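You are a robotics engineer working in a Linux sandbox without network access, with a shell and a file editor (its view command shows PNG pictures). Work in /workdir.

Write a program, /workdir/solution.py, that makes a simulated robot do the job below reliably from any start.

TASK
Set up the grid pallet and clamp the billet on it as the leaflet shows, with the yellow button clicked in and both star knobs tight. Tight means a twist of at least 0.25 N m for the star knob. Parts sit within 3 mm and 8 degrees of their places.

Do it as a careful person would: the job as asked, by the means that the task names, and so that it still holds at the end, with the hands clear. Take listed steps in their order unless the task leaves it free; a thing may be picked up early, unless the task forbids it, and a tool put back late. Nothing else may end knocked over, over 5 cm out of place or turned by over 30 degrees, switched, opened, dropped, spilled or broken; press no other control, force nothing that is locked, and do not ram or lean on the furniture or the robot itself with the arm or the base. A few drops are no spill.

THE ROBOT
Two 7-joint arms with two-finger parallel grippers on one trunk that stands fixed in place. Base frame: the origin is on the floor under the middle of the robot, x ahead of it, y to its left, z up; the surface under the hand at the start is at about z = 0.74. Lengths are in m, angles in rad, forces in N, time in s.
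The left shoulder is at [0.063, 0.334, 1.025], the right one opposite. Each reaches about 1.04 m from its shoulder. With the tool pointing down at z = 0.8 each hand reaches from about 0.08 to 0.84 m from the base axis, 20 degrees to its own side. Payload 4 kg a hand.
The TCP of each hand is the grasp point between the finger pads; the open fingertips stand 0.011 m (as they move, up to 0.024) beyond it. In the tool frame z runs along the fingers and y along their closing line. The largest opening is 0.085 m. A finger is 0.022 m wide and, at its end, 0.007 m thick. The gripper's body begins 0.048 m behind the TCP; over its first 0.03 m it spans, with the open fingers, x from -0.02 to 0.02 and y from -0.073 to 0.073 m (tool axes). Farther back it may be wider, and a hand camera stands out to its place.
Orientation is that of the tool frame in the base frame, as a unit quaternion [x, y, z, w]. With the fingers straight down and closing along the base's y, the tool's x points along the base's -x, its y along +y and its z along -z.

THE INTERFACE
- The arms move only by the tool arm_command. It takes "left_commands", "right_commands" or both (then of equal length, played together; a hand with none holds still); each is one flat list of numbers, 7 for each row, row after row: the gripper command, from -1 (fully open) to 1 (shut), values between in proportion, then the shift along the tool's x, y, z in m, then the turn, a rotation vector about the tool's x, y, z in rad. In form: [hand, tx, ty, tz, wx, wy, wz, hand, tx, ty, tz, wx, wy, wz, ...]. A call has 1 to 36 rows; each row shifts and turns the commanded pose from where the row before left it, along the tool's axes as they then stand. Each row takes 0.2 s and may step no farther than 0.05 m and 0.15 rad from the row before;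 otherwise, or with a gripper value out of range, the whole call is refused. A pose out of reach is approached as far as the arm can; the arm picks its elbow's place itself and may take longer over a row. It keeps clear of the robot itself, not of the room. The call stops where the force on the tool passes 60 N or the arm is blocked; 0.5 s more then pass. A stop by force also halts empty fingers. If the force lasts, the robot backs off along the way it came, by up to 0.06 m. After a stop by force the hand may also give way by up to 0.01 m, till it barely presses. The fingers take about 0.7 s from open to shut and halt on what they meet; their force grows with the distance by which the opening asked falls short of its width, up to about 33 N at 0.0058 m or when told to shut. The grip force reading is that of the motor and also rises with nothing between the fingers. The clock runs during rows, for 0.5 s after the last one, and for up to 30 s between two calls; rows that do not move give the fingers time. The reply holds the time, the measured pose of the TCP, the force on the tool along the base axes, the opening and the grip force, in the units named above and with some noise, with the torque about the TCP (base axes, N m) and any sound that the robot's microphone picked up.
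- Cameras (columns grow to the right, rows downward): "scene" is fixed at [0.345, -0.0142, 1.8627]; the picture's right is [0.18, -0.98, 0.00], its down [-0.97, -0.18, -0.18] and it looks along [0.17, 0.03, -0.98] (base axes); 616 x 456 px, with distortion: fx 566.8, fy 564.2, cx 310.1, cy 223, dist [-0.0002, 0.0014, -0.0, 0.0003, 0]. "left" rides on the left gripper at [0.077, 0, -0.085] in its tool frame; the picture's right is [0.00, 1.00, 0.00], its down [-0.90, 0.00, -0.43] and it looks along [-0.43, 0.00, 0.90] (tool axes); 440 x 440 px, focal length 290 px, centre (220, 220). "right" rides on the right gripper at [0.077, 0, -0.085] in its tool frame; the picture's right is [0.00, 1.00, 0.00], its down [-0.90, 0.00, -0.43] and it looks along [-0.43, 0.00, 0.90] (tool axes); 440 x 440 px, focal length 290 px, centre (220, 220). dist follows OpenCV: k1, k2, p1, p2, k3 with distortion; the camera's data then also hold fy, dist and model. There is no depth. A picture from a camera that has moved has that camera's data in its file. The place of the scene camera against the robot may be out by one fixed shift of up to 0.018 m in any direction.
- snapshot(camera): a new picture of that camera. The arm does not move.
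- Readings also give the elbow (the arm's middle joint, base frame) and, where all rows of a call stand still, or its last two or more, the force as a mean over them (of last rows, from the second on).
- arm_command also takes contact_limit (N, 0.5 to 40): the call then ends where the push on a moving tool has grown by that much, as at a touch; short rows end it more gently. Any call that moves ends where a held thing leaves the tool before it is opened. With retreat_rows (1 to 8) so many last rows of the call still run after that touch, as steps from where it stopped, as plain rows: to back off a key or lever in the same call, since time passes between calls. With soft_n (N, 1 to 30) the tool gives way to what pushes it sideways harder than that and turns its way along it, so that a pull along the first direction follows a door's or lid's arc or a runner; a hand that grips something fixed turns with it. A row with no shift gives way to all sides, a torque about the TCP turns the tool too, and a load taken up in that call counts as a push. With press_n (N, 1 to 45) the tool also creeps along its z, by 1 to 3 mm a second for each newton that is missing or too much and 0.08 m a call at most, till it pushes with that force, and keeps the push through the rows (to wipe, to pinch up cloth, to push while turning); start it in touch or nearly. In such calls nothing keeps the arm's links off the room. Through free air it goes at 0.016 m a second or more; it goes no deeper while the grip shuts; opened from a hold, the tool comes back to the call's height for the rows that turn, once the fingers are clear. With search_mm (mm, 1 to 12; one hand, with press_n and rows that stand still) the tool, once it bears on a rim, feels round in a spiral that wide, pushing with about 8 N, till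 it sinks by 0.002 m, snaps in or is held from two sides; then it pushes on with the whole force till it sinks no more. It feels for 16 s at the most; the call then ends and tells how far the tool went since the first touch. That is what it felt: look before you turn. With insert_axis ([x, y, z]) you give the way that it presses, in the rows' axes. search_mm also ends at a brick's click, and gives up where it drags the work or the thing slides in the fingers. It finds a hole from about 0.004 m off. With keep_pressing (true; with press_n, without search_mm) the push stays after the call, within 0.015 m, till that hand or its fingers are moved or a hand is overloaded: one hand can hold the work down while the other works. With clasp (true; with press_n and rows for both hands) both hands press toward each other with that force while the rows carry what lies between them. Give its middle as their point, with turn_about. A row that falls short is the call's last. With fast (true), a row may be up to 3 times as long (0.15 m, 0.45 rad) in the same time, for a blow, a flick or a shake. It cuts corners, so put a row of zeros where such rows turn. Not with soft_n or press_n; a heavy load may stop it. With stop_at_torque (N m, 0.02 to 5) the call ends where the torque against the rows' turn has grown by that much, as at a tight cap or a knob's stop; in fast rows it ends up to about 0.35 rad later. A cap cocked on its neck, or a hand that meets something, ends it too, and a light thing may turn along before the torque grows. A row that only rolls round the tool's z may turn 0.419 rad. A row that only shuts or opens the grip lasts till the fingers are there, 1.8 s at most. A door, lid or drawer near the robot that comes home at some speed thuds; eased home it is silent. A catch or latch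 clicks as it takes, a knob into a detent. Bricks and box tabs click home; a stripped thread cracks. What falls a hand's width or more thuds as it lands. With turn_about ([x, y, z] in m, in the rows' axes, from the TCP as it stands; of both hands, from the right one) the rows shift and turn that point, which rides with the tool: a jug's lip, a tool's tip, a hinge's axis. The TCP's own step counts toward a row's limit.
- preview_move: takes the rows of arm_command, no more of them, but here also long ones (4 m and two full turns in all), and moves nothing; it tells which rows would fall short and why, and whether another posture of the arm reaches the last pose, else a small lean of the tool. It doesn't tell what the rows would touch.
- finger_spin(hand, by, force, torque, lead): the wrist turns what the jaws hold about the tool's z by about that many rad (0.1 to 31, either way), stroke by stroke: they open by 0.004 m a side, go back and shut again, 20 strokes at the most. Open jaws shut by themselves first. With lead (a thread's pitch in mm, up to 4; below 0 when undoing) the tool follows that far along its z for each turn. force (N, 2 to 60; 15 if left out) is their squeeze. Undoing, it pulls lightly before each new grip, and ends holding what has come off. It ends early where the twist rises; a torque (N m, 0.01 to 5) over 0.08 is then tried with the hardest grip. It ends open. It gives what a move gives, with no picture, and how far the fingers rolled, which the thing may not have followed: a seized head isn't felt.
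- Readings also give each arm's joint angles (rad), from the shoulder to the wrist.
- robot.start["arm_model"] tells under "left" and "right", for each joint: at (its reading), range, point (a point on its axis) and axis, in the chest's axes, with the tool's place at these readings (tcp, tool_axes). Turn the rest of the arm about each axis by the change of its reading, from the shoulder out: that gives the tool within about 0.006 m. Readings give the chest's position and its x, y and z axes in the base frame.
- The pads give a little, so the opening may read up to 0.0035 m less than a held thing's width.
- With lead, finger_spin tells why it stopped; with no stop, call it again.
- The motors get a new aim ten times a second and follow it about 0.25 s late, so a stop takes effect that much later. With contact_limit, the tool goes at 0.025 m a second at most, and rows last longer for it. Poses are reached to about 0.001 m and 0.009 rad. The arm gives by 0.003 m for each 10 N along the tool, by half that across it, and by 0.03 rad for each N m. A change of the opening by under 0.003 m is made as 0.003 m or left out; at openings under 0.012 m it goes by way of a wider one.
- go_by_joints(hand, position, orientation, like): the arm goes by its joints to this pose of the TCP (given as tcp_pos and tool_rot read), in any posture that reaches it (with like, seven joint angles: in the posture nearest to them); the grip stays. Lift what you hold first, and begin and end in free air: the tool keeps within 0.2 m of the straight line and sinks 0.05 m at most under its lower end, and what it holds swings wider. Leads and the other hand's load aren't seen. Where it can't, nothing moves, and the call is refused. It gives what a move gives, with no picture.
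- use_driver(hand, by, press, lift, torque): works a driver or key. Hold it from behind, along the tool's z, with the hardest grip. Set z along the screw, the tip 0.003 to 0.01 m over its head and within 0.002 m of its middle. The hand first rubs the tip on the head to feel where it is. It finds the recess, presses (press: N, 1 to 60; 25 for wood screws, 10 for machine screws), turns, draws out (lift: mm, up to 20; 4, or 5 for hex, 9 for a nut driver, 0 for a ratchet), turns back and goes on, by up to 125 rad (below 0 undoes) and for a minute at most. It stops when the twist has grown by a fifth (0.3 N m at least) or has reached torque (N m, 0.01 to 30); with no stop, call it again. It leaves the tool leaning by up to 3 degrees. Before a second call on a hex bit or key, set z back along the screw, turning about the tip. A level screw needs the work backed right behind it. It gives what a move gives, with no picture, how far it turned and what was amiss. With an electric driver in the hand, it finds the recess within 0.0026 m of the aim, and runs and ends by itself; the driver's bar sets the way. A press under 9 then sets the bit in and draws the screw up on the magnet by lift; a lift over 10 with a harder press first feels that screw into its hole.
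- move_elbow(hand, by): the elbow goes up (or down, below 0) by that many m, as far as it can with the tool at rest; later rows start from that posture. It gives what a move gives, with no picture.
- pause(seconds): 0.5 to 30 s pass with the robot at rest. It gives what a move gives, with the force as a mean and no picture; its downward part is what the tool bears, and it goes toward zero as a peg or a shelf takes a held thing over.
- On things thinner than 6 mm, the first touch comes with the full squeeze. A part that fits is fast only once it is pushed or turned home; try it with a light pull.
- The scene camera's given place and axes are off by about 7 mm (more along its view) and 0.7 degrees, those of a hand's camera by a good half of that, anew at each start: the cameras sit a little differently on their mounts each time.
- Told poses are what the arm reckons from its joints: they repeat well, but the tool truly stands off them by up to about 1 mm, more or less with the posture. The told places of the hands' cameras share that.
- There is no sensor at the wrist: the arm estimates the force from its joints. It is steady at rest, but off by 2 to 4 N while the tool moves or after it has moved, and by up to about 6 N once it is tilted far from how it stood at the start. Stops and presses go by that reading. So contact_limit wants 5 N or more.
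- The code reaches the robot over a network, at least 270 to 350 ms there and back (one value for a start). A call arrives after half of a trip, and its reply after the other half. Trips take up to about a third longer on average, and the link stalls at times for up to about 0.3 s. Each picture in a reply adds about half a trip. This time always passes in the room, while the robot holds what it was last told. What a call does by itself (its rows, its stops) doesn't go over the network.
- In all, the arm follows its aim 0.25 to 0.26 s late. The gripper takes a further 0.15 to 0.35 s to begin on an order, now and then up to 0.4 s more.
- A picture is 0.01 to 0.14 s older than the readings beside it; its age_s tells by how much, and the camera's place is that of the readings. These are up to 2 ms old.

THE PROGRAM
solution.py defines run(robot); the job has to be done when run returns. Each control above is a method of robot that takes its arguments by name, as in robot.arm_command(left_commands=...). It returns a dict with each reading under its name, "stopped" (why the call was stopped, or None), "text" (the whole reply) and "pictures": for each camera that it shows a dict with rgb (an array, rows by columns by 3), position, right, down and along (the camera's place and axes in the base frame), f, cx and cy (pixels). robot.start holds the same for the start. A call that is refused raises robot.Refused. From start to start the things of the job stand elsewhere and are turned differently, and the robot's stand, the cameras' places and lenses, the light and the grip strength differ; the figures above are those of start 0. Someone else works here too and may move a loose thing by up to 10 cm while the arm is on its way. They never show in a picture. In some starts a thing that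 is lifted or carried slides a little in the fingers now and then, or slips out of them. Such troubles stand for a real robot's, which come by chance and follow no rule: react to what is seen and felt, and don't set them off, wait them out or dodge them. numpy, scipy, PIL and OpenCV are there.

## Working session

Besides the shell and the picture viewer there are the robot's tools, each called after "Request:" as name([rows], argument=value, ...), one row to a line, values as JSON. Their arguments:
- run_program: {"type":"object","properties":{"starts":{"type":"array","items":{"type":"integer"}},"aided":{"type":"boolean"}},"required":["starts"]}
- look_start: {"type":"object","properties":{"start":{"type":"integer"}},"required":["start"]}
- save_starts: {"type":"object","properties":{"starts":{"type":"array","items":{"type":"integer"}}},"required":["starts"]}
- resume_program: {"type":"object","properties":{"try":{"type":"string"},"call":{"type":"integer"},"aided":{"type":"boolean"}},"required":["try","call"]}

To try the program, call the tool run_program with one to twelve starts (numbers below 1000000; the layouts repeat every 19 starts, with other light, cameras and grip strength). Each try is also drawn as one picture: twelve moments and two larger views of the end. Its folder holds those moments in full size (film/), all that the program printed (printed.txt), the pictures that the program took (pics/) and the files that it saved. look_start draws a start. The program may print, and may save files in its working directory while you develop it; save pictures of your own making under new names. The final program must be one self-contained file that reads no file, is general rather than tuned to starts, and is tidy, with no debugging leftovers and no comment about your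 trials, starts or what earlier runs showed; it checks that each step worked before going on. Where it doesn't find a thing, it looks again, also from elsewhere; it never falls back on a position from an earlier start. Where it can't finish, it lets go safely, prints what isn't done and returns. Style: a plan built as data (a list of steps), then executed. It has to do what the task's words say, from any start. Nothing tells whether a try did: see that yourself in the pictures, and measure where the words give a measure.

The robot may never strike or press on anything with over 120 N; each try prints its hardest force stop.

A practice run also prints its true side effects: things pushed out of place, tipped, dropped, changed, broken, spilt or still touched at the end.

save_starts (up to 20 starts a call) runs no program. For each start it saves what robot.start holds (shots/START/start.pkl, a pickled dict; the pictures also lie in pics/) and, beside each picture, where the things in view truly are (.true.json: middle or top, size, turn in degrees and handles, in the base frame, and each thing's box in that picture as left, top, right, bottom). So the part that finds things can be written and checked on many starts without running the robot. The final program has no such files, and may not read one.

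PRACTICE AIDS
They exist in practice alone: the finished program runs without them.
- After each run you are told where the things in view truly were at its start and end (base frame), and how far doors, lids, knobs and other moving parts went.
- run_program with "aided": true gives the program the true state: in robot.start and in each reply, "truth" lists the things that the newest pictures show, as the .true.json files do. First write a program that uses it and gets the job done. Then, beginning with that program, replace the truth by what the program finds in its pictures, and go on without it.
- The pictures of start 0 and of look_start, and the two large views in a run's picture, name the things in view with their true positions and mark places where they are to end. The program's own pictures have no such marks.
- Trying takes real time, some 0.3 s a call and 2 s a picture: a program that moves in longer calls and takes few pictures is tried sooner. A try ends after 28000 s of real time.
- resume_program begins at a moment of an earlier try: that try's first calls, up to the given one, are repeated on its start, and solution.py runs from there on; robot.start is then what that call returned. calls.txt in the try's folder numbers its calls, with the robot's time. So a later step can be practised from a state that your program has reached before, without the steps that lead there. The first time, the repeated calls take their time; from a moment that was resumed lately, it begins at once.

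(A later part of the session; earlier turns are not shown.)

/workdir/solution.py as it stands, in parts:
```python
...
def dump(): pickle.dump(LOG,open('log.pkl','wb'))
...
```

View /workdir/v/a.png

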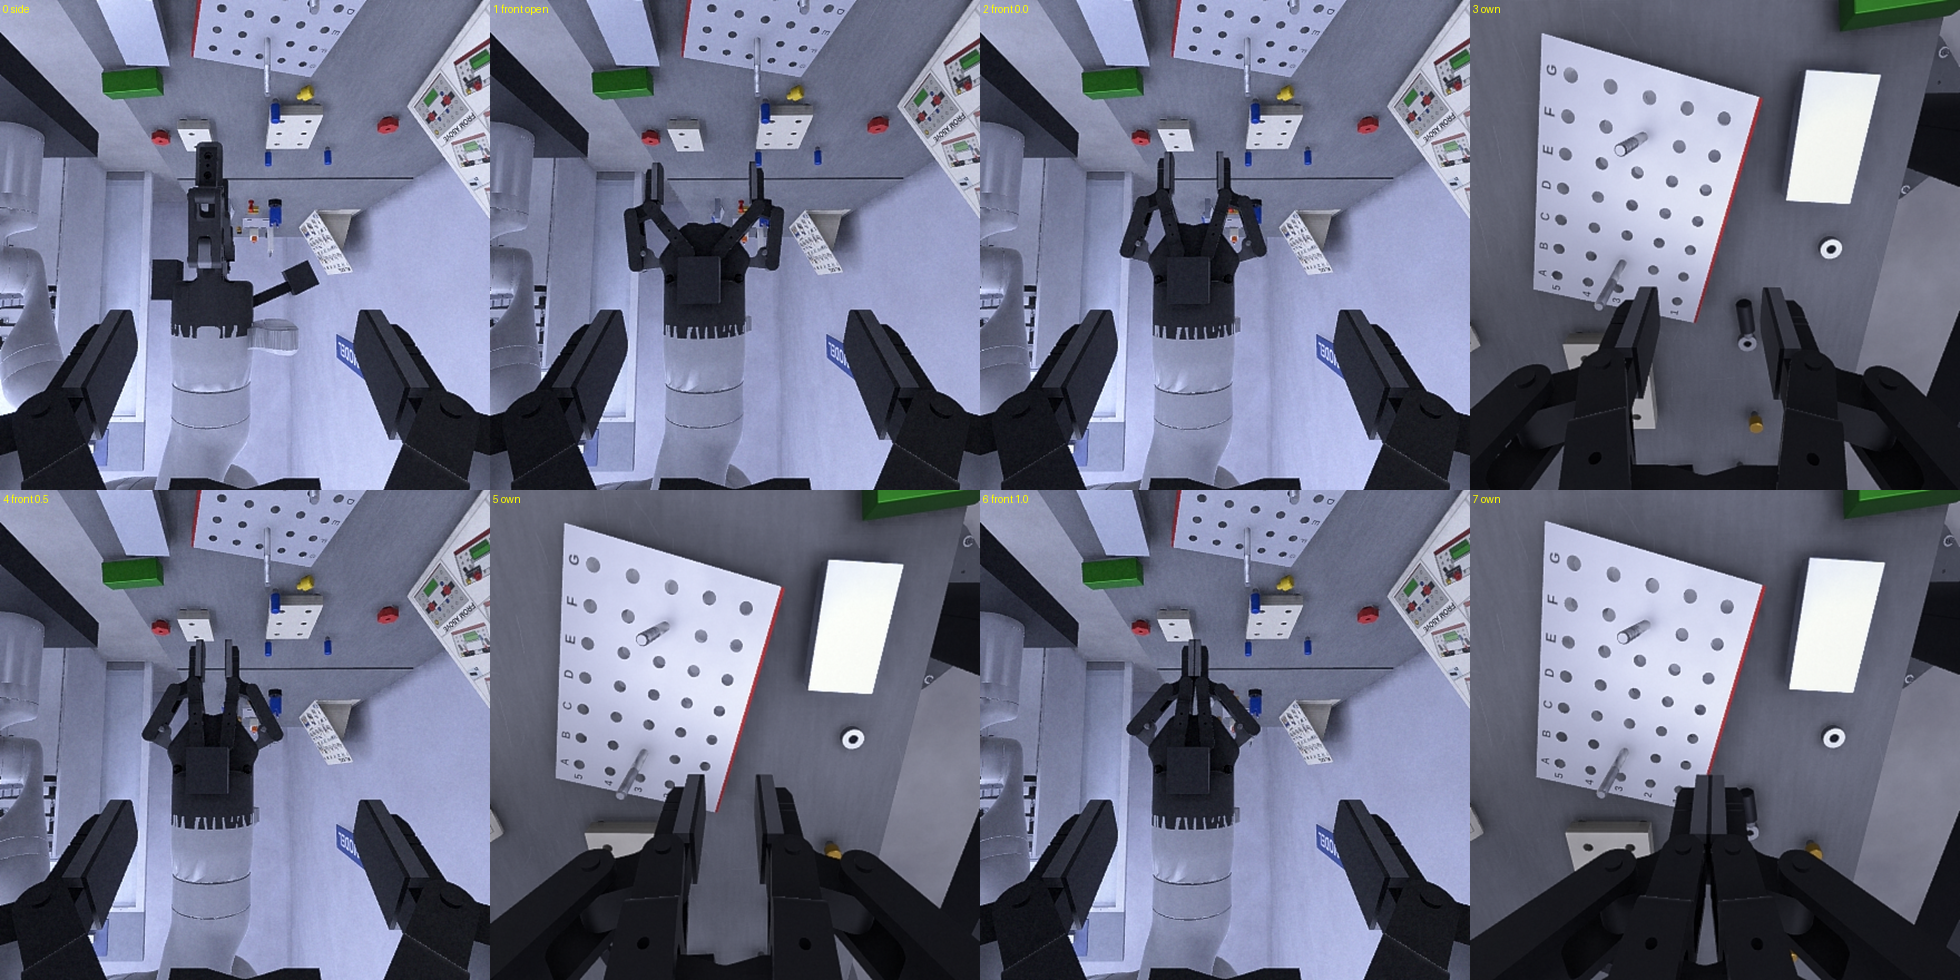

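```bash
mkdir -p /workdir/src; cd /workdir; cat > src/a_geom.py <<'EOF'
"""Sets up the grid pallet and clamps the billet on it, as the leaflet shows.

The hand cameras find the parts by fitting their shapes to the pictures. Each
step of PLAN is then done by one or more pick-and-place hops, which are checked
for reach and clearance beforehand and by a look afterwards.
"""
from dataclasses import dataclass, field

import cv2
import numpy as np
from scipy.optimize import least_squares
from scipy.spatial import ConvexHull
from scipy.spatial.transform import Rotation

MM = 0.001
X, Y, Z = np.eye(3)
HANDS = ("left", "right")
TABLE_Z = 0.74


# ---------------------------------------------------------------- geometry

def unit(v):
    return v / np.maximum(np.linalg.norm(v, axis=-1, keepdims=True), 1e-12)


def wrap(angle):
    return (angle + np.pi) % (2 * np.pi) - np.pi


def rot(vector):
    return Rotation.from_rotvec(vector).as_matrix()


def rotvec(matrix):
    return Rotation.from_matrix(matrix).as_rotvec()


def angle_between(a, b):
    return float(np.arccos(np.clip(unit(a) @ unit(b), -1, 1)))


def turn_onto(a, b):
    """The least rotation that takes direction a to direction b."""
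    axis = np.cross(a, b)
    if np.linalg.norm(axis) < 1e-9:
        axis = np.cross(a, Y if abs(a[1]) < 0.9 else X)
    return rot(unit(axis) * angle_between(a, b))


def frame(rotation=np.eye(3), position=(0, 0, 0)):
    pose = np.eye(4)
    pose[:3, :3], pose[:3, 3] = rotation, position
    return pose


def flat(x, y, z, yaw=0.0):
    return frame(rot(Z * yaw), (x, y, z))


def twist(v):
    return frame(rot(v[3:6]), v[:3])


def inv(pose):
    return frame(pose[:3, :3].T, -pose[:3, :3].T @ pose[:3, 3])


def apply(pose, points):
    return points @ pose[:3, :3].T + pose[:3, 3]


def shifted(pose, shift):
    return frame(pose[:3, :3], pose[:3, 3] + shift)


def yaw_of(pose):
    return float(np.arctan2(pose[1, 0], pose[0, 0]))


def tool_rotation(yaw, tilt, roll=0.0):
    """Yaw 0 has the camera on the far side; a positive tilt brings the camera on top."""
    return rot(Z * yaw) @ rot(X * roll) @ rot(-Y * tilt) @ np.diag([1.0, -1.0, -1.0])


def tool_angles(rotation):
    yaw, roll, pitch = Rotation.from_matrix(rotation @ np.diag([1.0, -1.0, -1.0])).as_euler("ZXY")
    return np.array([yaw, -pitch, roll])


EOF
cat > src/e_arm.py <<'EOF'
# ---------------------------------------------------------------- arms

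SHOULDER = {"left": np.array([0.06, 0.33, 1.025]), "right": np.array([0.06, -0.33, 1.025])}
JOINT_SIGNS = {"left": np.array([-1, 1, 1, 1, 1, 1, 1]), "right": np.array([1, 1, -1, 1, -1, 1, -1])}
UPPER_ARM, FOREARM, WRIST_TO_TCP = 0.4208, 0.3143, 0.3095
FULL_OPENING = 0.085
MAX_ROWS = 36


def azimuth(hand, pose):
    wrist = pose[:3, 3] - WRIST_TO_TCP * pose[:3, 2] - SHOULDER[hand]
    return float(np.arctan2(wrist[1], wrist[0]))


def path_between(hand, start, end, step=0.048, turn=0.14, count=None):
    """Poses along a straight line; the yaw goes round the way that the wrist allows."""
    a, b = tool_angles(start[:3, :3]), tool_angles(end[:3, :3])
    if abs(wrap(b[0] - a[0])) < 0.3:
        b[0] = a[0] + wrap(b[0] - a[0])
    else:
        for angles, pose in ((a, start), (b, end)):
            angles[0] = azimuth(hand, pose) + wrap(angles[0] - azimuth(hand, pose))
    shift = end[:3, 3] - start[:3, 3]
    swing = np.hypot(abs(b[0] - a[0]) + abs(b[2] - a[2]), b[1] - a[1])
    count = count or int(np.ceil(max(np.linalg.norm(shift) / step, swing / turn, 1e-6)))
    return [frame(tool_rotation(*(a + (b - a) * t)), start[:3, 3] + shift * t)
            for t in np.arange(1, count + 1) / count]


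def rows_along(start, poses, grip):
    rows = []
    for pose in poses:
        step = inv(start) @ pose
        rows += [grip, *step[:3, 3], *rotvec(step[:3, :3])]
        start = pose
    return [float(value) for value in rows]
EOF
cat > e2.py <<'EOF'
import pickle,time
LOG=[]
CAM=np.array([0.077,0,-0.085]); ALONG=np.array([-0.4305,0,0.9026])
class B:
    def __init__(s,r):
        s.r=r; s.last=r.start; s.cmd={h:s.pose(h) for h in HANDS}; s.g={h:-1 for h in HANDS}
    def pose(s,h): return frame(Rotation.from_quat(s.last[h+'_tool_rot']).as_matrix(),s.last[h+'_tcp_pos'])
    def go(s,T,still=1,paths=None):
        P=paths or {h:path_between(h,s.cmd[h],t) for h,t in T.items()}
        n=max(len(p) for p in P.values())+still
        P={h:p+[p[-1]]*(n-len(p)) for h,p in P.items()}
        for i in range(0,n,36):
            s.last=s.r.arm_command(**{h+'_commands':rows_along(s.cmd[h],p[i:i+36],s.g[h]) for h,p in P.items()})
            for h in P: s.cmd[h]=P[h][i:i+36][-1]
        for h in P:
            e=s.pose(h); print(h,n,np.round((e-s.cmd[h])[:3,3]*1000,1),np.round(rotvec(e[:3,:3]@s.cmd[h][:3,:3].T),3),s.last['stopped'],s.last['time_s'],s.last[h+'_joint angles'])
            if np.linalg.norm((e-s.cmd[h])[:3,3])>0.005 or np.linalg.norm(rotvec(e[:3,:3]@s.cmd[h][:3,:3].T))>0.03: print(s.last['text'].split('\n')[-1]); s.cmd[h]=e
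    def shot(s,h,name):
        p=s.r.snapshot(camera=h)['pictures'][h]
        LOG.append(dict(name=name,hand=h,pic=p,pose=s.pose(h),last={k:v for k,v in s.last.items() if k!='pictures'}))
    def look(s,h,pt,yaw,tilt,d,name,roll=0):
        R=tool_rotation(yaw,tilt,roll); s.go({h:frame(R,np.array(pt)-d*(R@ALONG)-R@CAM)}); s.shot(h,name)
def cam(x,y,z,yaw,tilt): R=tool_rotation(yaw,tilt); return frame(R,np.array([x,y,z])-R@CAM)
def survey(b):
    # first turn the way the wrist allows
    P={}
    for h in HANDS:
        q7=b.last[h+'_joint angles'][6]*JOINT_SIGNS[h][6]
        s=b.cmd[h]; e=cam(0.47,{'left':0.42,'right':-0.08}[h],1.16,0,0.1)
        a=tool_angles(s[:3,:3]); want=azimuth(h,s)-q7; a[0]=want+wrap(a[0]-want); c=tool_angles(e[:3,:3])
        P[h]=[frame(tool_rotation(*(a+(c-a)*t)),s[:3,3]+(e-s)[:3,3]*t) for t in np.arange(1,25)/24]
    b.go(None,paths=P)
    for x,t,yl,yr in [(0.47,0.1,0.42,-0.08),(0.47,0.1,0.22,-0.3),(0.47,0.1,0.02,-0.52),(0.68,0.4,0.02,-0.52),(0.68,0.4,0.22,-0.3),(0.68,0.4,0.42,-0.08)]:
        if LOG: b.go({'left':cam(x,yl,1.16,0,t),'right':cam(x,yr,1.16,0,t)})
        for h in HANDS: b.shot(h,'survey')
def run(robot):
    t=time.time()
    b=B(robot); survey(b)
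    pickle.dump(LOG,open('log.pkl','wb')); print('real',time.time()-t,t)
EOF
cat src/a_geom.py src/e_arm.py e2.py > solution.py
```

```text
(no output)
```

Request:
run_program(starts=[1,2,3,4])

```text
start 1: the program ran to its end; ended at 24 s after 18 calls; force stops 0; side effects: none; picture: runs/007_start1/film.png
truly, at the start (base frame, m): grid pallet middle [0.501, -0.069, 0.788], turned -90.0 degrees; rest pad middle [0.443, 0.26, 0.751], turned -37.0 degrees; rest pad middle [0.653, 0.031, 0.751], turned -68.0 degrees; rest pad middle [0.316, 0.142, 0.76], turned -56.0 degrees; rest pad middle [0.649, -0.075, 0.751], turned 167.0 degrees; stop pin middle [0.413, -0.247, 0.76], turned -63.0 degrees; stop pin middle [0.522, -0.26, 0.76], turned -161.0 degrees; stop pin middle [0.671, -0.383, 0.76], turned 1.0 degrees; heel post middle [0.356, 0.145, 0.764], turned -54.0 degrees; heel post middle [0.411, 0.175, 0.764], turned -59.0 degrees; aluminium billet middle [0.339, 0.032, 0.752], turned -99.0 degrees; side jaw middle [0.454, -0.407, 0.755], turned 92.0 degrees; strap clamp middle [0.65, 0.322, 0.747], turned -42.0 degrees; thick washer middle [0.309, 0.146, 0.744], turned -161.0 degrees; strap clamp middle [0.458, 0.107, 0.747], turned 179.0 degrees; thick washer middle [0.364, 0.204, 0.744], turned 46.0 degrees
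truly, at the end (base frame, m): grid pallet middle [0.501, -0.069, 0.788], turned -90.0 degrees; rest pad middle [0.443, 0.26, 0.751], turned -37.0 degrees; rest pad middle [0.653, 0.031, 0.751], turned -68.0 degrees; rest pad middle [0.316, 0.142, 0.76], turned -56.0 degrees; rest pad middle [0.649, -0.075, 0.751], turned 167.0 degrees; stop pin middle [0.413, -0.247, 0.76], turned -63.0 degrees; stop pin middle [0.522, -0.26, 0.76], turned -161.0 degrees; stop pin middle [0.671, -0.383, 0.76], turned 1.0 degrees; heel post middle [0.356, 0.145, 0.764], turned -54.0 degrees; heel post middle [0.411, 0.175, 0.764], turned -59.0 degrees; aluminium billet middle [0.339, 0.032, 0.752], turned -99.0 degrees; side jaw middle [0.454, -0.407, 0.755], turned 92.0 degrees; strap clamp middle [0.65, 0.322, 0.747], turned -42.0 degrees; thick washer middle [0.309, 0.146, 0.744], turned -161.0 degrees; strap clamp middle [0.458, 0.107, 0.747], turned 179.0 degrees; thick washer middle [0.364, 0.204, 0.744], turned 46.0 degrees
left 25 [0.7 0.2 0.4] [0.002 0.002 0.   ] None 5.7 [-0.405, 0.047, -0.127, 1.745, -0.021, 1.255, 0.283]
right 25 [-0.3  0.1 -0.1] [ 0.     0.004 -0.004] None 5.7 [0.356, 0.246, -0.41, 1.534, 0.168, 1.314, -0.792]
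left 6 [0.2 0.1 0.5] [ 0.002  0.002 -0.002] None 9.2 [-0.042, 0.073, -0.407, 1.723, 0.068, 1.26, -0.379]
right 6 [ 0.1  0.6 -0.5] [ 0.002  0.004 -0.004] None 9.2 [-0.073, 0.023, -0.169, 1.773, 0.012, 1.251, -0.101]
left 6 [ 0.2 -0.2 -0.1] [ 0.002  0.004 -0.002] None 12.2 [0.403, 0.367, -0.557, 1.4, 0.276, 1.375, -0.97]
right 6 [-0.3  0.5 -0.3] [ 0.002  0.004 -0.004] None 12.2 [-0.428, 0.134, 0.143, 1.649, -0.075, 1.279, 0.585]
left 7 [ 0.8 -0.1 -0.3] [0.    0.001 0.   ] None 16.0 [0.384, 0.658, -0.431, 1.037, 0.546, 1.211, -0.817]
right 7 [-0.5 -0.4 -0.3] [-0.002 -0.001 -0.002] None 16.0 [-0.344, 0.469, 0.079, 1.306, -0.222, 1.009, 0.49]
left 6 [ 0.2 -0.9 -0.1] [-0.002 -0.001 -0.   ] None 19.0 [-0.079, 0.463, -0.496, 1.377, 0.407, 0.997, -0.492]
right 6 [-0.6 -0.4 -0.1] [-0.004 -0.001 -0.003] None 19.0 [0.129, 0.382, 0.098, 1.442, -0.019, 0.922, -0.04]
left 6 [ 0.3 -0.5 -0.1] [0.    0.001 0.   ] None 22.5 [-0.545, 0.464, -0.559, 1.391, 0.251, 0.958, -0.019]
right 6 [-0.7  0.2 -0.5] [-0.002  0.001 -0.002] None 22.5 [0.562, 0.534, 0.12, 1.199, 0.136, 1.059, -0.518]
real 35.12612962722778 1798129548.3013678

start 2: the program ran to its end; ended at 23 s after 18 calls; force stops 0; side effects: none; picture: runs/007_start2/film.png
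truly, at the start (base frame, m): grid pallet middle [0.569, -0.073, 0.788], turned -92.0 degrees; rest pad middle [0.435, 0.15, 0.751], turned -173.0 degrees; rest pad middle [0.484, 0.243, 0.751], turned 73.0 degrees; rest pad middle [0.34, 0.082, 0.751], turned -16.0 degrees; rest pad middle [0.402, 0.014, 0.751], turned 65.0 degrees; stop pin middle [0.351, -0.256, 0.76], turned -126.0 degrees; stop pin middle [0.689, -0.292, 0.76], turned -16.0 degrees; stop pin middle [0.6, -0.229, 0.76], turned 38.0 degrees; heel post middle [0.485, 0.297, 0.764], turned 37.0 degrees; heel post middle [0.339, 0.039, 0.764], turned -36.0 degrees; aluminium billet middle [0.397, -0.109, 0.752], turned -159.0 degrees; side jaw middle [0.738, -0.397, 0.755], turned -22.0 degrees; strap clamp middle [0.515, 0.113, 0.747], turned 120.0 degrees; thick washer middle [0.739, 0.208, 0.744], turned -58.0 degrees; strap clamp middle [0.811, 0.153, 0.747], turned 53.0 degrees; thick washer middle [0.543, 0.384, 0.744], turned -60.0 degrees
truly, at the end (base frame, m): grid pallet middle [0.569, -0.073, 0.788], turned -92.0 degrees; rest pad middle [0.435, 0.15, 0.751], turned -173.0 degrees; rest pad middle [0.484, 0.243, 0.751], turned 73.0 degrees; rest pad middle [0.34, 0.082, 0.751], turned -16.0 degrees; rest pad middle [0.402, 0.014, 0.751], turned 65.0 degrees; stop pin middle [0.351, -0.256, 0.76], turned -126.0 degrees; stop pin middle [0.689, -0.292, 0.76], turned -16.0 degrees; stop pin middle [0.6, -0.229, 0.76], turned 38.0 degrees; heel post middle [0.485, 0.297, 0.764], turned 37.0 degrees; aluminium billet middle [0.397, -0.109, 0.752], turned -159.0 degrees; side jaw middle [0.738, -0.397, 0.755], turned -22.0 degrees; strap clamp middle [0.515, 0.113, 0.747], turned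 120.0 degrees; thick washer middle [0.739, 0.208, 0.744], turned -58.0 degrees; strap clamp middle [0.811, 0.153, 0.747], turned 53.0 degrees; thick washer middle [0.543, 0.384, 0.744], turned -60.0 degrees; star knob middle [0.706, -0.056, 0.751], turned -69.0 degrees
left 25 [-0.3 -0.4  0.2] [-0.002 -0.002 -0.002] None 5.7 [-0.958, 0.077, -0.719, 1.735, 0.026, 1.251, 0.237]
right 25 [0.  0.4 0.8] [ 0.    -0.    -0.002] None 5.7 [0.454, 0.232, -0.283, 1.536, 0.134, 1.309, -0.759]
left 6 [-0.5 -0.7  0.6] [0.    0.002 0.   ] None 8.9 [-0.553, 0.138, -1.004, 1.712, 0.166, 1.269, -0.483]
right 6 [-0.5  0.1  0.6] [ 0.    -0.    -0.002] None 8.9 [0.047, 0.014, -0.045, 1.778, 0.01, 1.25, -0.096]
left 6 [-0.4 -0.8  0.3] [ 0.002  0.002 -0.002] None 12.1 [0.19, 0.461, -0.946, 1.391, 0.459, 1.433, -1.129]
right 6 [-0.2 -0.3  0.4] [ 0.    -0.    -0.002] None 12.1 [-0.323, 0.133, 0.269, 1.651, -0.094, 1.281, 0.609]
left 7 [ 0.  -0.1 -0.3] [ 0.004  0.003 -0.001] None 15.3 [0.251, 0.731, -0.777, 1.026, 0.806, 1.309, -0.939]
right 7 [ 0.  -0.5 -0.4] [0.004 0.001 0.001] None 15.3 [-0.281, 0.473, 0.19, 1.306, -0.297, 1.023, 0.545]
left 6 [ 0.  -0.6  0.4] [0.004 0.001 0.001] None 18.5 [-0.281, 0.559, -0.885, 1.368, 0.677, 1.091, -0.672]
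right 6 [-0.3  0.2  0.4] [ 0.002 -0.001  0.   ] None 18.5 [0.201, 0.382, 0.208, 1.445, -0.087, 0.922, 0.014]
left 6 [ 0.  -0.2  0.5] [ 0.004 -0.001  0.001] None 21.8 [-0.761, 0.585, -0.993, 1.384, 0.586, 1.042, -0.251]
right 6 [-0.3 -0.3 -0. ] [ 0.002 -0.001 -0.002] None 21.8 [0.618, 0.534, 0.225, 1.204, 0.063, 1.051, -0.468]
real 33.994468688964844 1798129548.7738395

start 3: the program ran to its end; ended at 26 s after 18 calls; force stops 0; side effects: none; picture: runs/007_start3/film.png
truly, at the start (base frame, m): grid pallet middle [0.5, -0.064, 0.788], turned 151.0 degrees; rest pad middle [0.76, 0.148, 0.754], turned 64.0 degrees; rest pad middle [0.336, 0.371, 0.751], turned 63.0 degrees; rest pad middle [0.251, 0.306, 0.751], turned 55.0 degrees; rest pad middle [0.346, 0.324, 0.751], turned -164.0 degrees; stop pin middle [0.626, -0.403, 0.76], turned -38.0 degrees; stop pin middle [0.511, -0.234, 0.76], turned 75.0 degrees; stop pin middle [0.355, -0.292, 0.76], turned 19.0 degrees; heel post middle [0.357, 0.221, 0.764], turned -94.0 degrees; heel post middle [0.381, 0.137, 0.764], turned -112.0 degrees; aluminium billet middle [0.29, -0.035, 0.752], turned 116.0 degrees; side jaw middle [0.362, -0.527, 0.755], turned -164.0 degrees; strap clamp middle [0.754, 0.212, 0.747], turned -5.0 degrees; thick washer middle [0.605, 0.172, 0.744], turned -73.0 degrees; strap clamp middle [0.595, 0.338, 0.747], turned 65.0 degrees; thick washer middle [0.378, 0.382, 0.744], turned 172.0 degrees
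truly, at the end (base frame, m): grid pallet middle [0.5, -0.064, 0.788], turned 151.0 degrees; rest pad middle [0.76, 0.148, 0.754], turned 64.0 degrees; rest pad middle [0.336, 0.371, 0.751], turned 63.0 degrees; rest pad middle [0.251, 0.306, 0.751], turned 55.0 degrees; rest pad middle [0.346, 0.324, 0.751], turned -164.0 degrees; stop pin middle [0.626, -0.403, 0.76], turned -38.0 degrees; stop pin middle [0.511, -0.234, 0.76], turned 75.0 degrees; stop pin middle [0.355, -0.292, 0.76], turned 19.0 degrees; heel post middle [0.357, 0.221, 0.764], turned -94.0 degrees; heel post middle [0.381, 0.137, 0.764], turned -112.0 degrees; aluminium billet middle [0.29, -0.035, 0.752], turned 116.0 degrees; side jaw middle [0.362, -0.527, 0.755], turned -164.0 degrees; strap clamp middle [0.754, 0.212, 0.747], turned -5.0 degrees; thick washer middle [0.605, 0.172, 0.744], turned -73.0 degrees; strap clamp middle [0.595, 0.338, 0.747], turned 65.0 degrees; thick washer middle [0.378, 0.382, 0.744], turned 172.0 degrees
left 25 [-0.3  0.   0.2] [ 0.    -0.004 -0.002] None 5.8 [-0.461, 0.042, -0.18, 1.752, -0.023, 1.246, 0.288]
right 25 [ 0.3  0.  -0.2] [-0.002 -0.    -0.002] None 5.8 [0.724, 0.216, 0.065, 1.548, 0.051, 1.3, -0.675]
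left 6 [-0.5 -0.9 -0.1] [-0.002  0.002 -0.   ] None 9.2 [-0.093, 0.075, -0.463, 1.724, 0.07, 1.257, -0.384]
right 6 [-0.6 -0.7 -0.3] [ 0. -0.  0.] None 9.2 [0.361, 0.005, 0.274, 1.791, 0.009, 1.246, -0.091]
left 6 [-0.7 -0.5  0.4] [-0.002  0.002 -0.   ] None 13.4 [0.37, 0.372, -0.611, 1.403, 0.293, 1.375, -0.99]
right 6 [0.2 1.  0.5] [-0.002 -0.    -0.   ] None 13.4 [0.016, 0.143, 0.661, 1.665, -0.154, 1.286, 0.674]
left 7 [-0.5 -0.2  0.5] [ 0.    -0.003  0.   ] None 17.6 [0.368, 0.66, -0.471, 1.045, 0.579, 1.213, -0.838]
right 7 [-0.1 -0.5 -0.1] [-0.002  0.006  0.002] None 17.6 [-0.061, 0.504, 0.56, 1.309, -0.515, 1.086, 0.693]
left 6 [-0.7 -0.2 -0. ] [-0.002 -0.003 -0.   ] None 20.9 [-0.112, 0.468, -0.548, 1.386, 0.443, 0.995, -0.518]
right 6 [-0.8  0.2 -0. ] [-0.002  0.003  0.002] None 20.9 [0.463, 0.417, 0.609, 1.45, -0.314, 0.958, 0.19]
left 6 [ 0.   0.  -0.3] [ 0.    -0.003  0.   ] None 24.6 [-0.579, 0.471, -0.613, 1.398, 0.288, 0.955, -0.045]
right 6 [ 0.  -0.6 -0. ] [-0.002  0.003 -0.   ] None 24.6 [0.836, 0.578, 0.637, 1.208, -0.227, 1.073, -0.274]
real 38.822885036468506 1798129548.3042753

start 4: the program ran to its end; ended at 23 s after 18 calls; force stops 0; side effects: none; picture: runs/007_start4/film.png
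truly, at the start (base frame, m): grid pallet middle [0.663, -0.22, 0.788], turned 114.0 degrees; rest pad middle [0.61, 0.001, 0.751], turned 138.0 degrees; rest pad middle [0.584, 0.269, 0.751], turned -102.0 degrees; rest pad middle [0.503, -0.136, 0.751], turned 145.0 degrees; rest pad middle [0.577, 0.132, 0.751], turned 154.0 degrees; stop pin middle [0.548, -0.573, 0.76], turned -68.0 degrees; stop pin middle [0.691, -0.573, 0.76], turned 108.0 degrees; stop pin middle [0.432, -0.38, 0.76], turned 67.0 degrees; heel post middle [0.736, 0.217, 0.764], turned 33.0 degrees; heel post middle [0.41, -0.063, 0.764], turned 61.0 degrees; aluminium billet middle [0.479, -0.296, 0.752], turned 83.0 degrees; side jaw middle [0.595, -0.466, 0.756], turned 92.0 degrees; strap clamp middle [0.47, -0.017, 0.747], turned 175.0 degrees; thick washer middle [0.46, 0.047, 0.744], turned -103.0 degrees; strap clamp middle [0.403, -0.205, 0.747], turned 73.0 degrees; thick washer middle [0.725, -0.045, 0.744], turned -42.0 degrees
truly, at the end (base frame, m): grid pallet middle [0.663, -0.22, 0.788], turned 114.0 degrees; rest pad middle [0.61, 0.001, 0.751], turned 138.0 degrees; rest pad middle [0.584, 0.269, 0.751], turned -102.0 degrees; rest pad middle [0.503, -0.136, 0.751], turned 145.0 degrees; rest pad middle [0.577, 0.132, 0.751], turned 154.0 degrees; stop pin middle [0.548, -0.573, 0.76], turned -68.0 degrees; stop pin middle [0.691, -0.573, 0.76], turned 108.0 degrees; stop pin middle [0.432, -0.38, 0.76], turned 67.0 degrees; heel post middle [0.736, 0.217, 0.764], turned 33.0 degrees; heel post middle [0.41, -0.063, 0.764], turned 61.0 degrees; aluminium billet middle [0.479, -0.296, 0.752], turned 83.0 degrees; side jaw middle [0.595, -0.466, 0.756], turned 92.0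 degrees; strap clamp middle [0.47, -0.017, 0.747], turned 175.0 degrees; thick washer middle [0.46, 0.047, 0.744], turned -103.0 degrees; strap clamp middle [0.403, -0.205, 0.747], turned 73.0 degrees; thick washer middle [0.725, -0.045, 0.744], turned -42.0 degrees
left 25 [ 0.  -0.6 -0.8] [ 0.002 -0.002  0.   ] None 5.7 [-0.309, 0.04, -0.026, 1.756, -0.028, 1.246, 0.288]
right 25 [0.1 0.1 0.2] [0.002 0.002 0.002] None 5.7 [0.431, 0.234, -0.307, 1.536, 0.138, 1.309, -0.757]
left 6 [-0.3 -0.7 -0.3] [ 0.002 -0.    -0.002] None 8.8 [0.044, 0.066, -0.318, 1.731, 0.063, 1.253, -0.375]
right 6 [-0.6 -0.4  0.1] [-0.    -0.     0.002] None 8.8 [0.023, 0.016, -0.068, 1.78, 0.01, 1.248, -0.093]
left 6 [-0.6 -1.3 -0. ] [ 0.004 -0.    -0.002] None 11.9 [0.476, 0.349, -0.45, 1.403, 0.236, 1.365, -0.939]
right 6 [-0.5 -0.5  0.3] [0.002 0.002 0.002] None 11.9 [-0.342, 0.134, 0.246, 1.651, -0.093, 1.281, 0.609]
left 7 [ 0.1 -0.4  0.6] [-0.    -0.001  0.002] None 15.2 [0.429, 0.642, -0.339, 1.044, 0.485, 1.192, -0.789]
right 7 [-0.7  0.1 -0. ] [ 0.002 -0.001  0.   ] None 15.2 [-0.291, 0.469, 0.169, 1.307, -0.283, 1.018, 0.536]
left 6 [-0.2 -0.5  0.2] [ 0.002 -0.001  0.   ] None 18.4 [-0.024, 0.447, -0.407, 1.382, 0.354, 0.981, -0.457]
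right 6 [-0.4 -0.1 -0.3] [-0.002 -0.001  0.002] None 18.4 [0.187, 0.382, 0.185, 1.443, -0.072, 0.92, 0.003]
left 6 [-0.7 -1.1 -0.6] [ 0.002 -0.001  0.   ] None 21.5 [-0.469, 0.438, -0.431, 1.403, 0.168, 0.937, 0.038]
right 6 [-0.4 -0.1  0.1] [-0.002 -0.001  0.002] None 21.5 [0.606, 0.534, 0.199, 1.204, 0.082, 1.052, -0.48]
real 33.756328105926514 1798129548.286725
```

```bash
cd /workdir; ls runs; tail -n1 runs/*/printed.txt | grep real
```

```text
002_start16
003_start0
004_start0
005_start0
006_start0
007_start1
007_start2
007_start3
007_start4
real 35.12612962722778 1798129548.3013678
real 33.994468688964844 1798129548.7738395
real 38.822885036468506 1798129548.3042753
real 33.756328105926514 1798129548.286725
```

```bash
cd /workdir; python3 - <<'EOF'
s=open('e2.py').read()
s=s[:s.index('def run(')].replace("print(","log(")
s+='''
import builtins
TXT=[]
def log(*a): TXT.append(' '.join(map(str,a)))
def run(robot):
    t=time.time()
    b=B(robot); truth=robot.start['truth']
    if isinstance(truth,dict): truth=truth['things']
    survey(b)
    park={'left':frame(tool_rotation(0,0),[0.38,0.45,1.07]),'right':frame(tool_rotation(0,0),[0.38,-0.52,1.07])}
    P=np.array([t_['centre'] for t_ in truth if t_['name']=='grid pallet'][0]); P[2]=0.765
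    for h in ('right','left'):
        b.go(park); sg=1 if h=='left' else -1
        az=np.arctan2(*(P-SHOULDER[h])[1::-1])
        for yaw,tilt,d in [(az,0.5,0.27),(az+1.4*sg,0.3,0.27),(az-1.4*sg,0.3,0.27),(az,0.9,0.26)]:
            b.look(h,P,yaw,tilt,d,'pallet')
        seen=set()
        for th in truth:
            c=np.array(th['centre']); n=th['name']
            if n=='grid pallet' or (h=='right')!=(n in('side jaw','stop pin','aluminium billet')): continue
            if n in seen and th['tilt']==0: continue
            if th['tilt']==0: seen.add(n)
            az=np.arctan2(*(c-SHOULDER[h])[1::-1])
            b.go({h:frame(b.cmd[h][:3,:3],[*b.cmd[h][:2,3],0.92])},still=0)
            b.look(h,c,az,0.45,0.2,n); 
            if th['tilt']!=0: b.look(h,c,az+0.8*sg,-0.1,0.2,n)
        b.go({h:frame(b.cmd[h][:3,:3],[*b.cmd[h][:2,3],1.0])},still=0)
    pickle.dump(LOG,open('log.pkl','wb')); open('log.txt','w').write('\\n'.join(TXT)); print('real',time.time()-t,t)
'''
open('e3.py','w').write(s)
EOF
cat src/a_geom.py src/e_arm.py e3.py > solution.py
```

```text
(no output)
```

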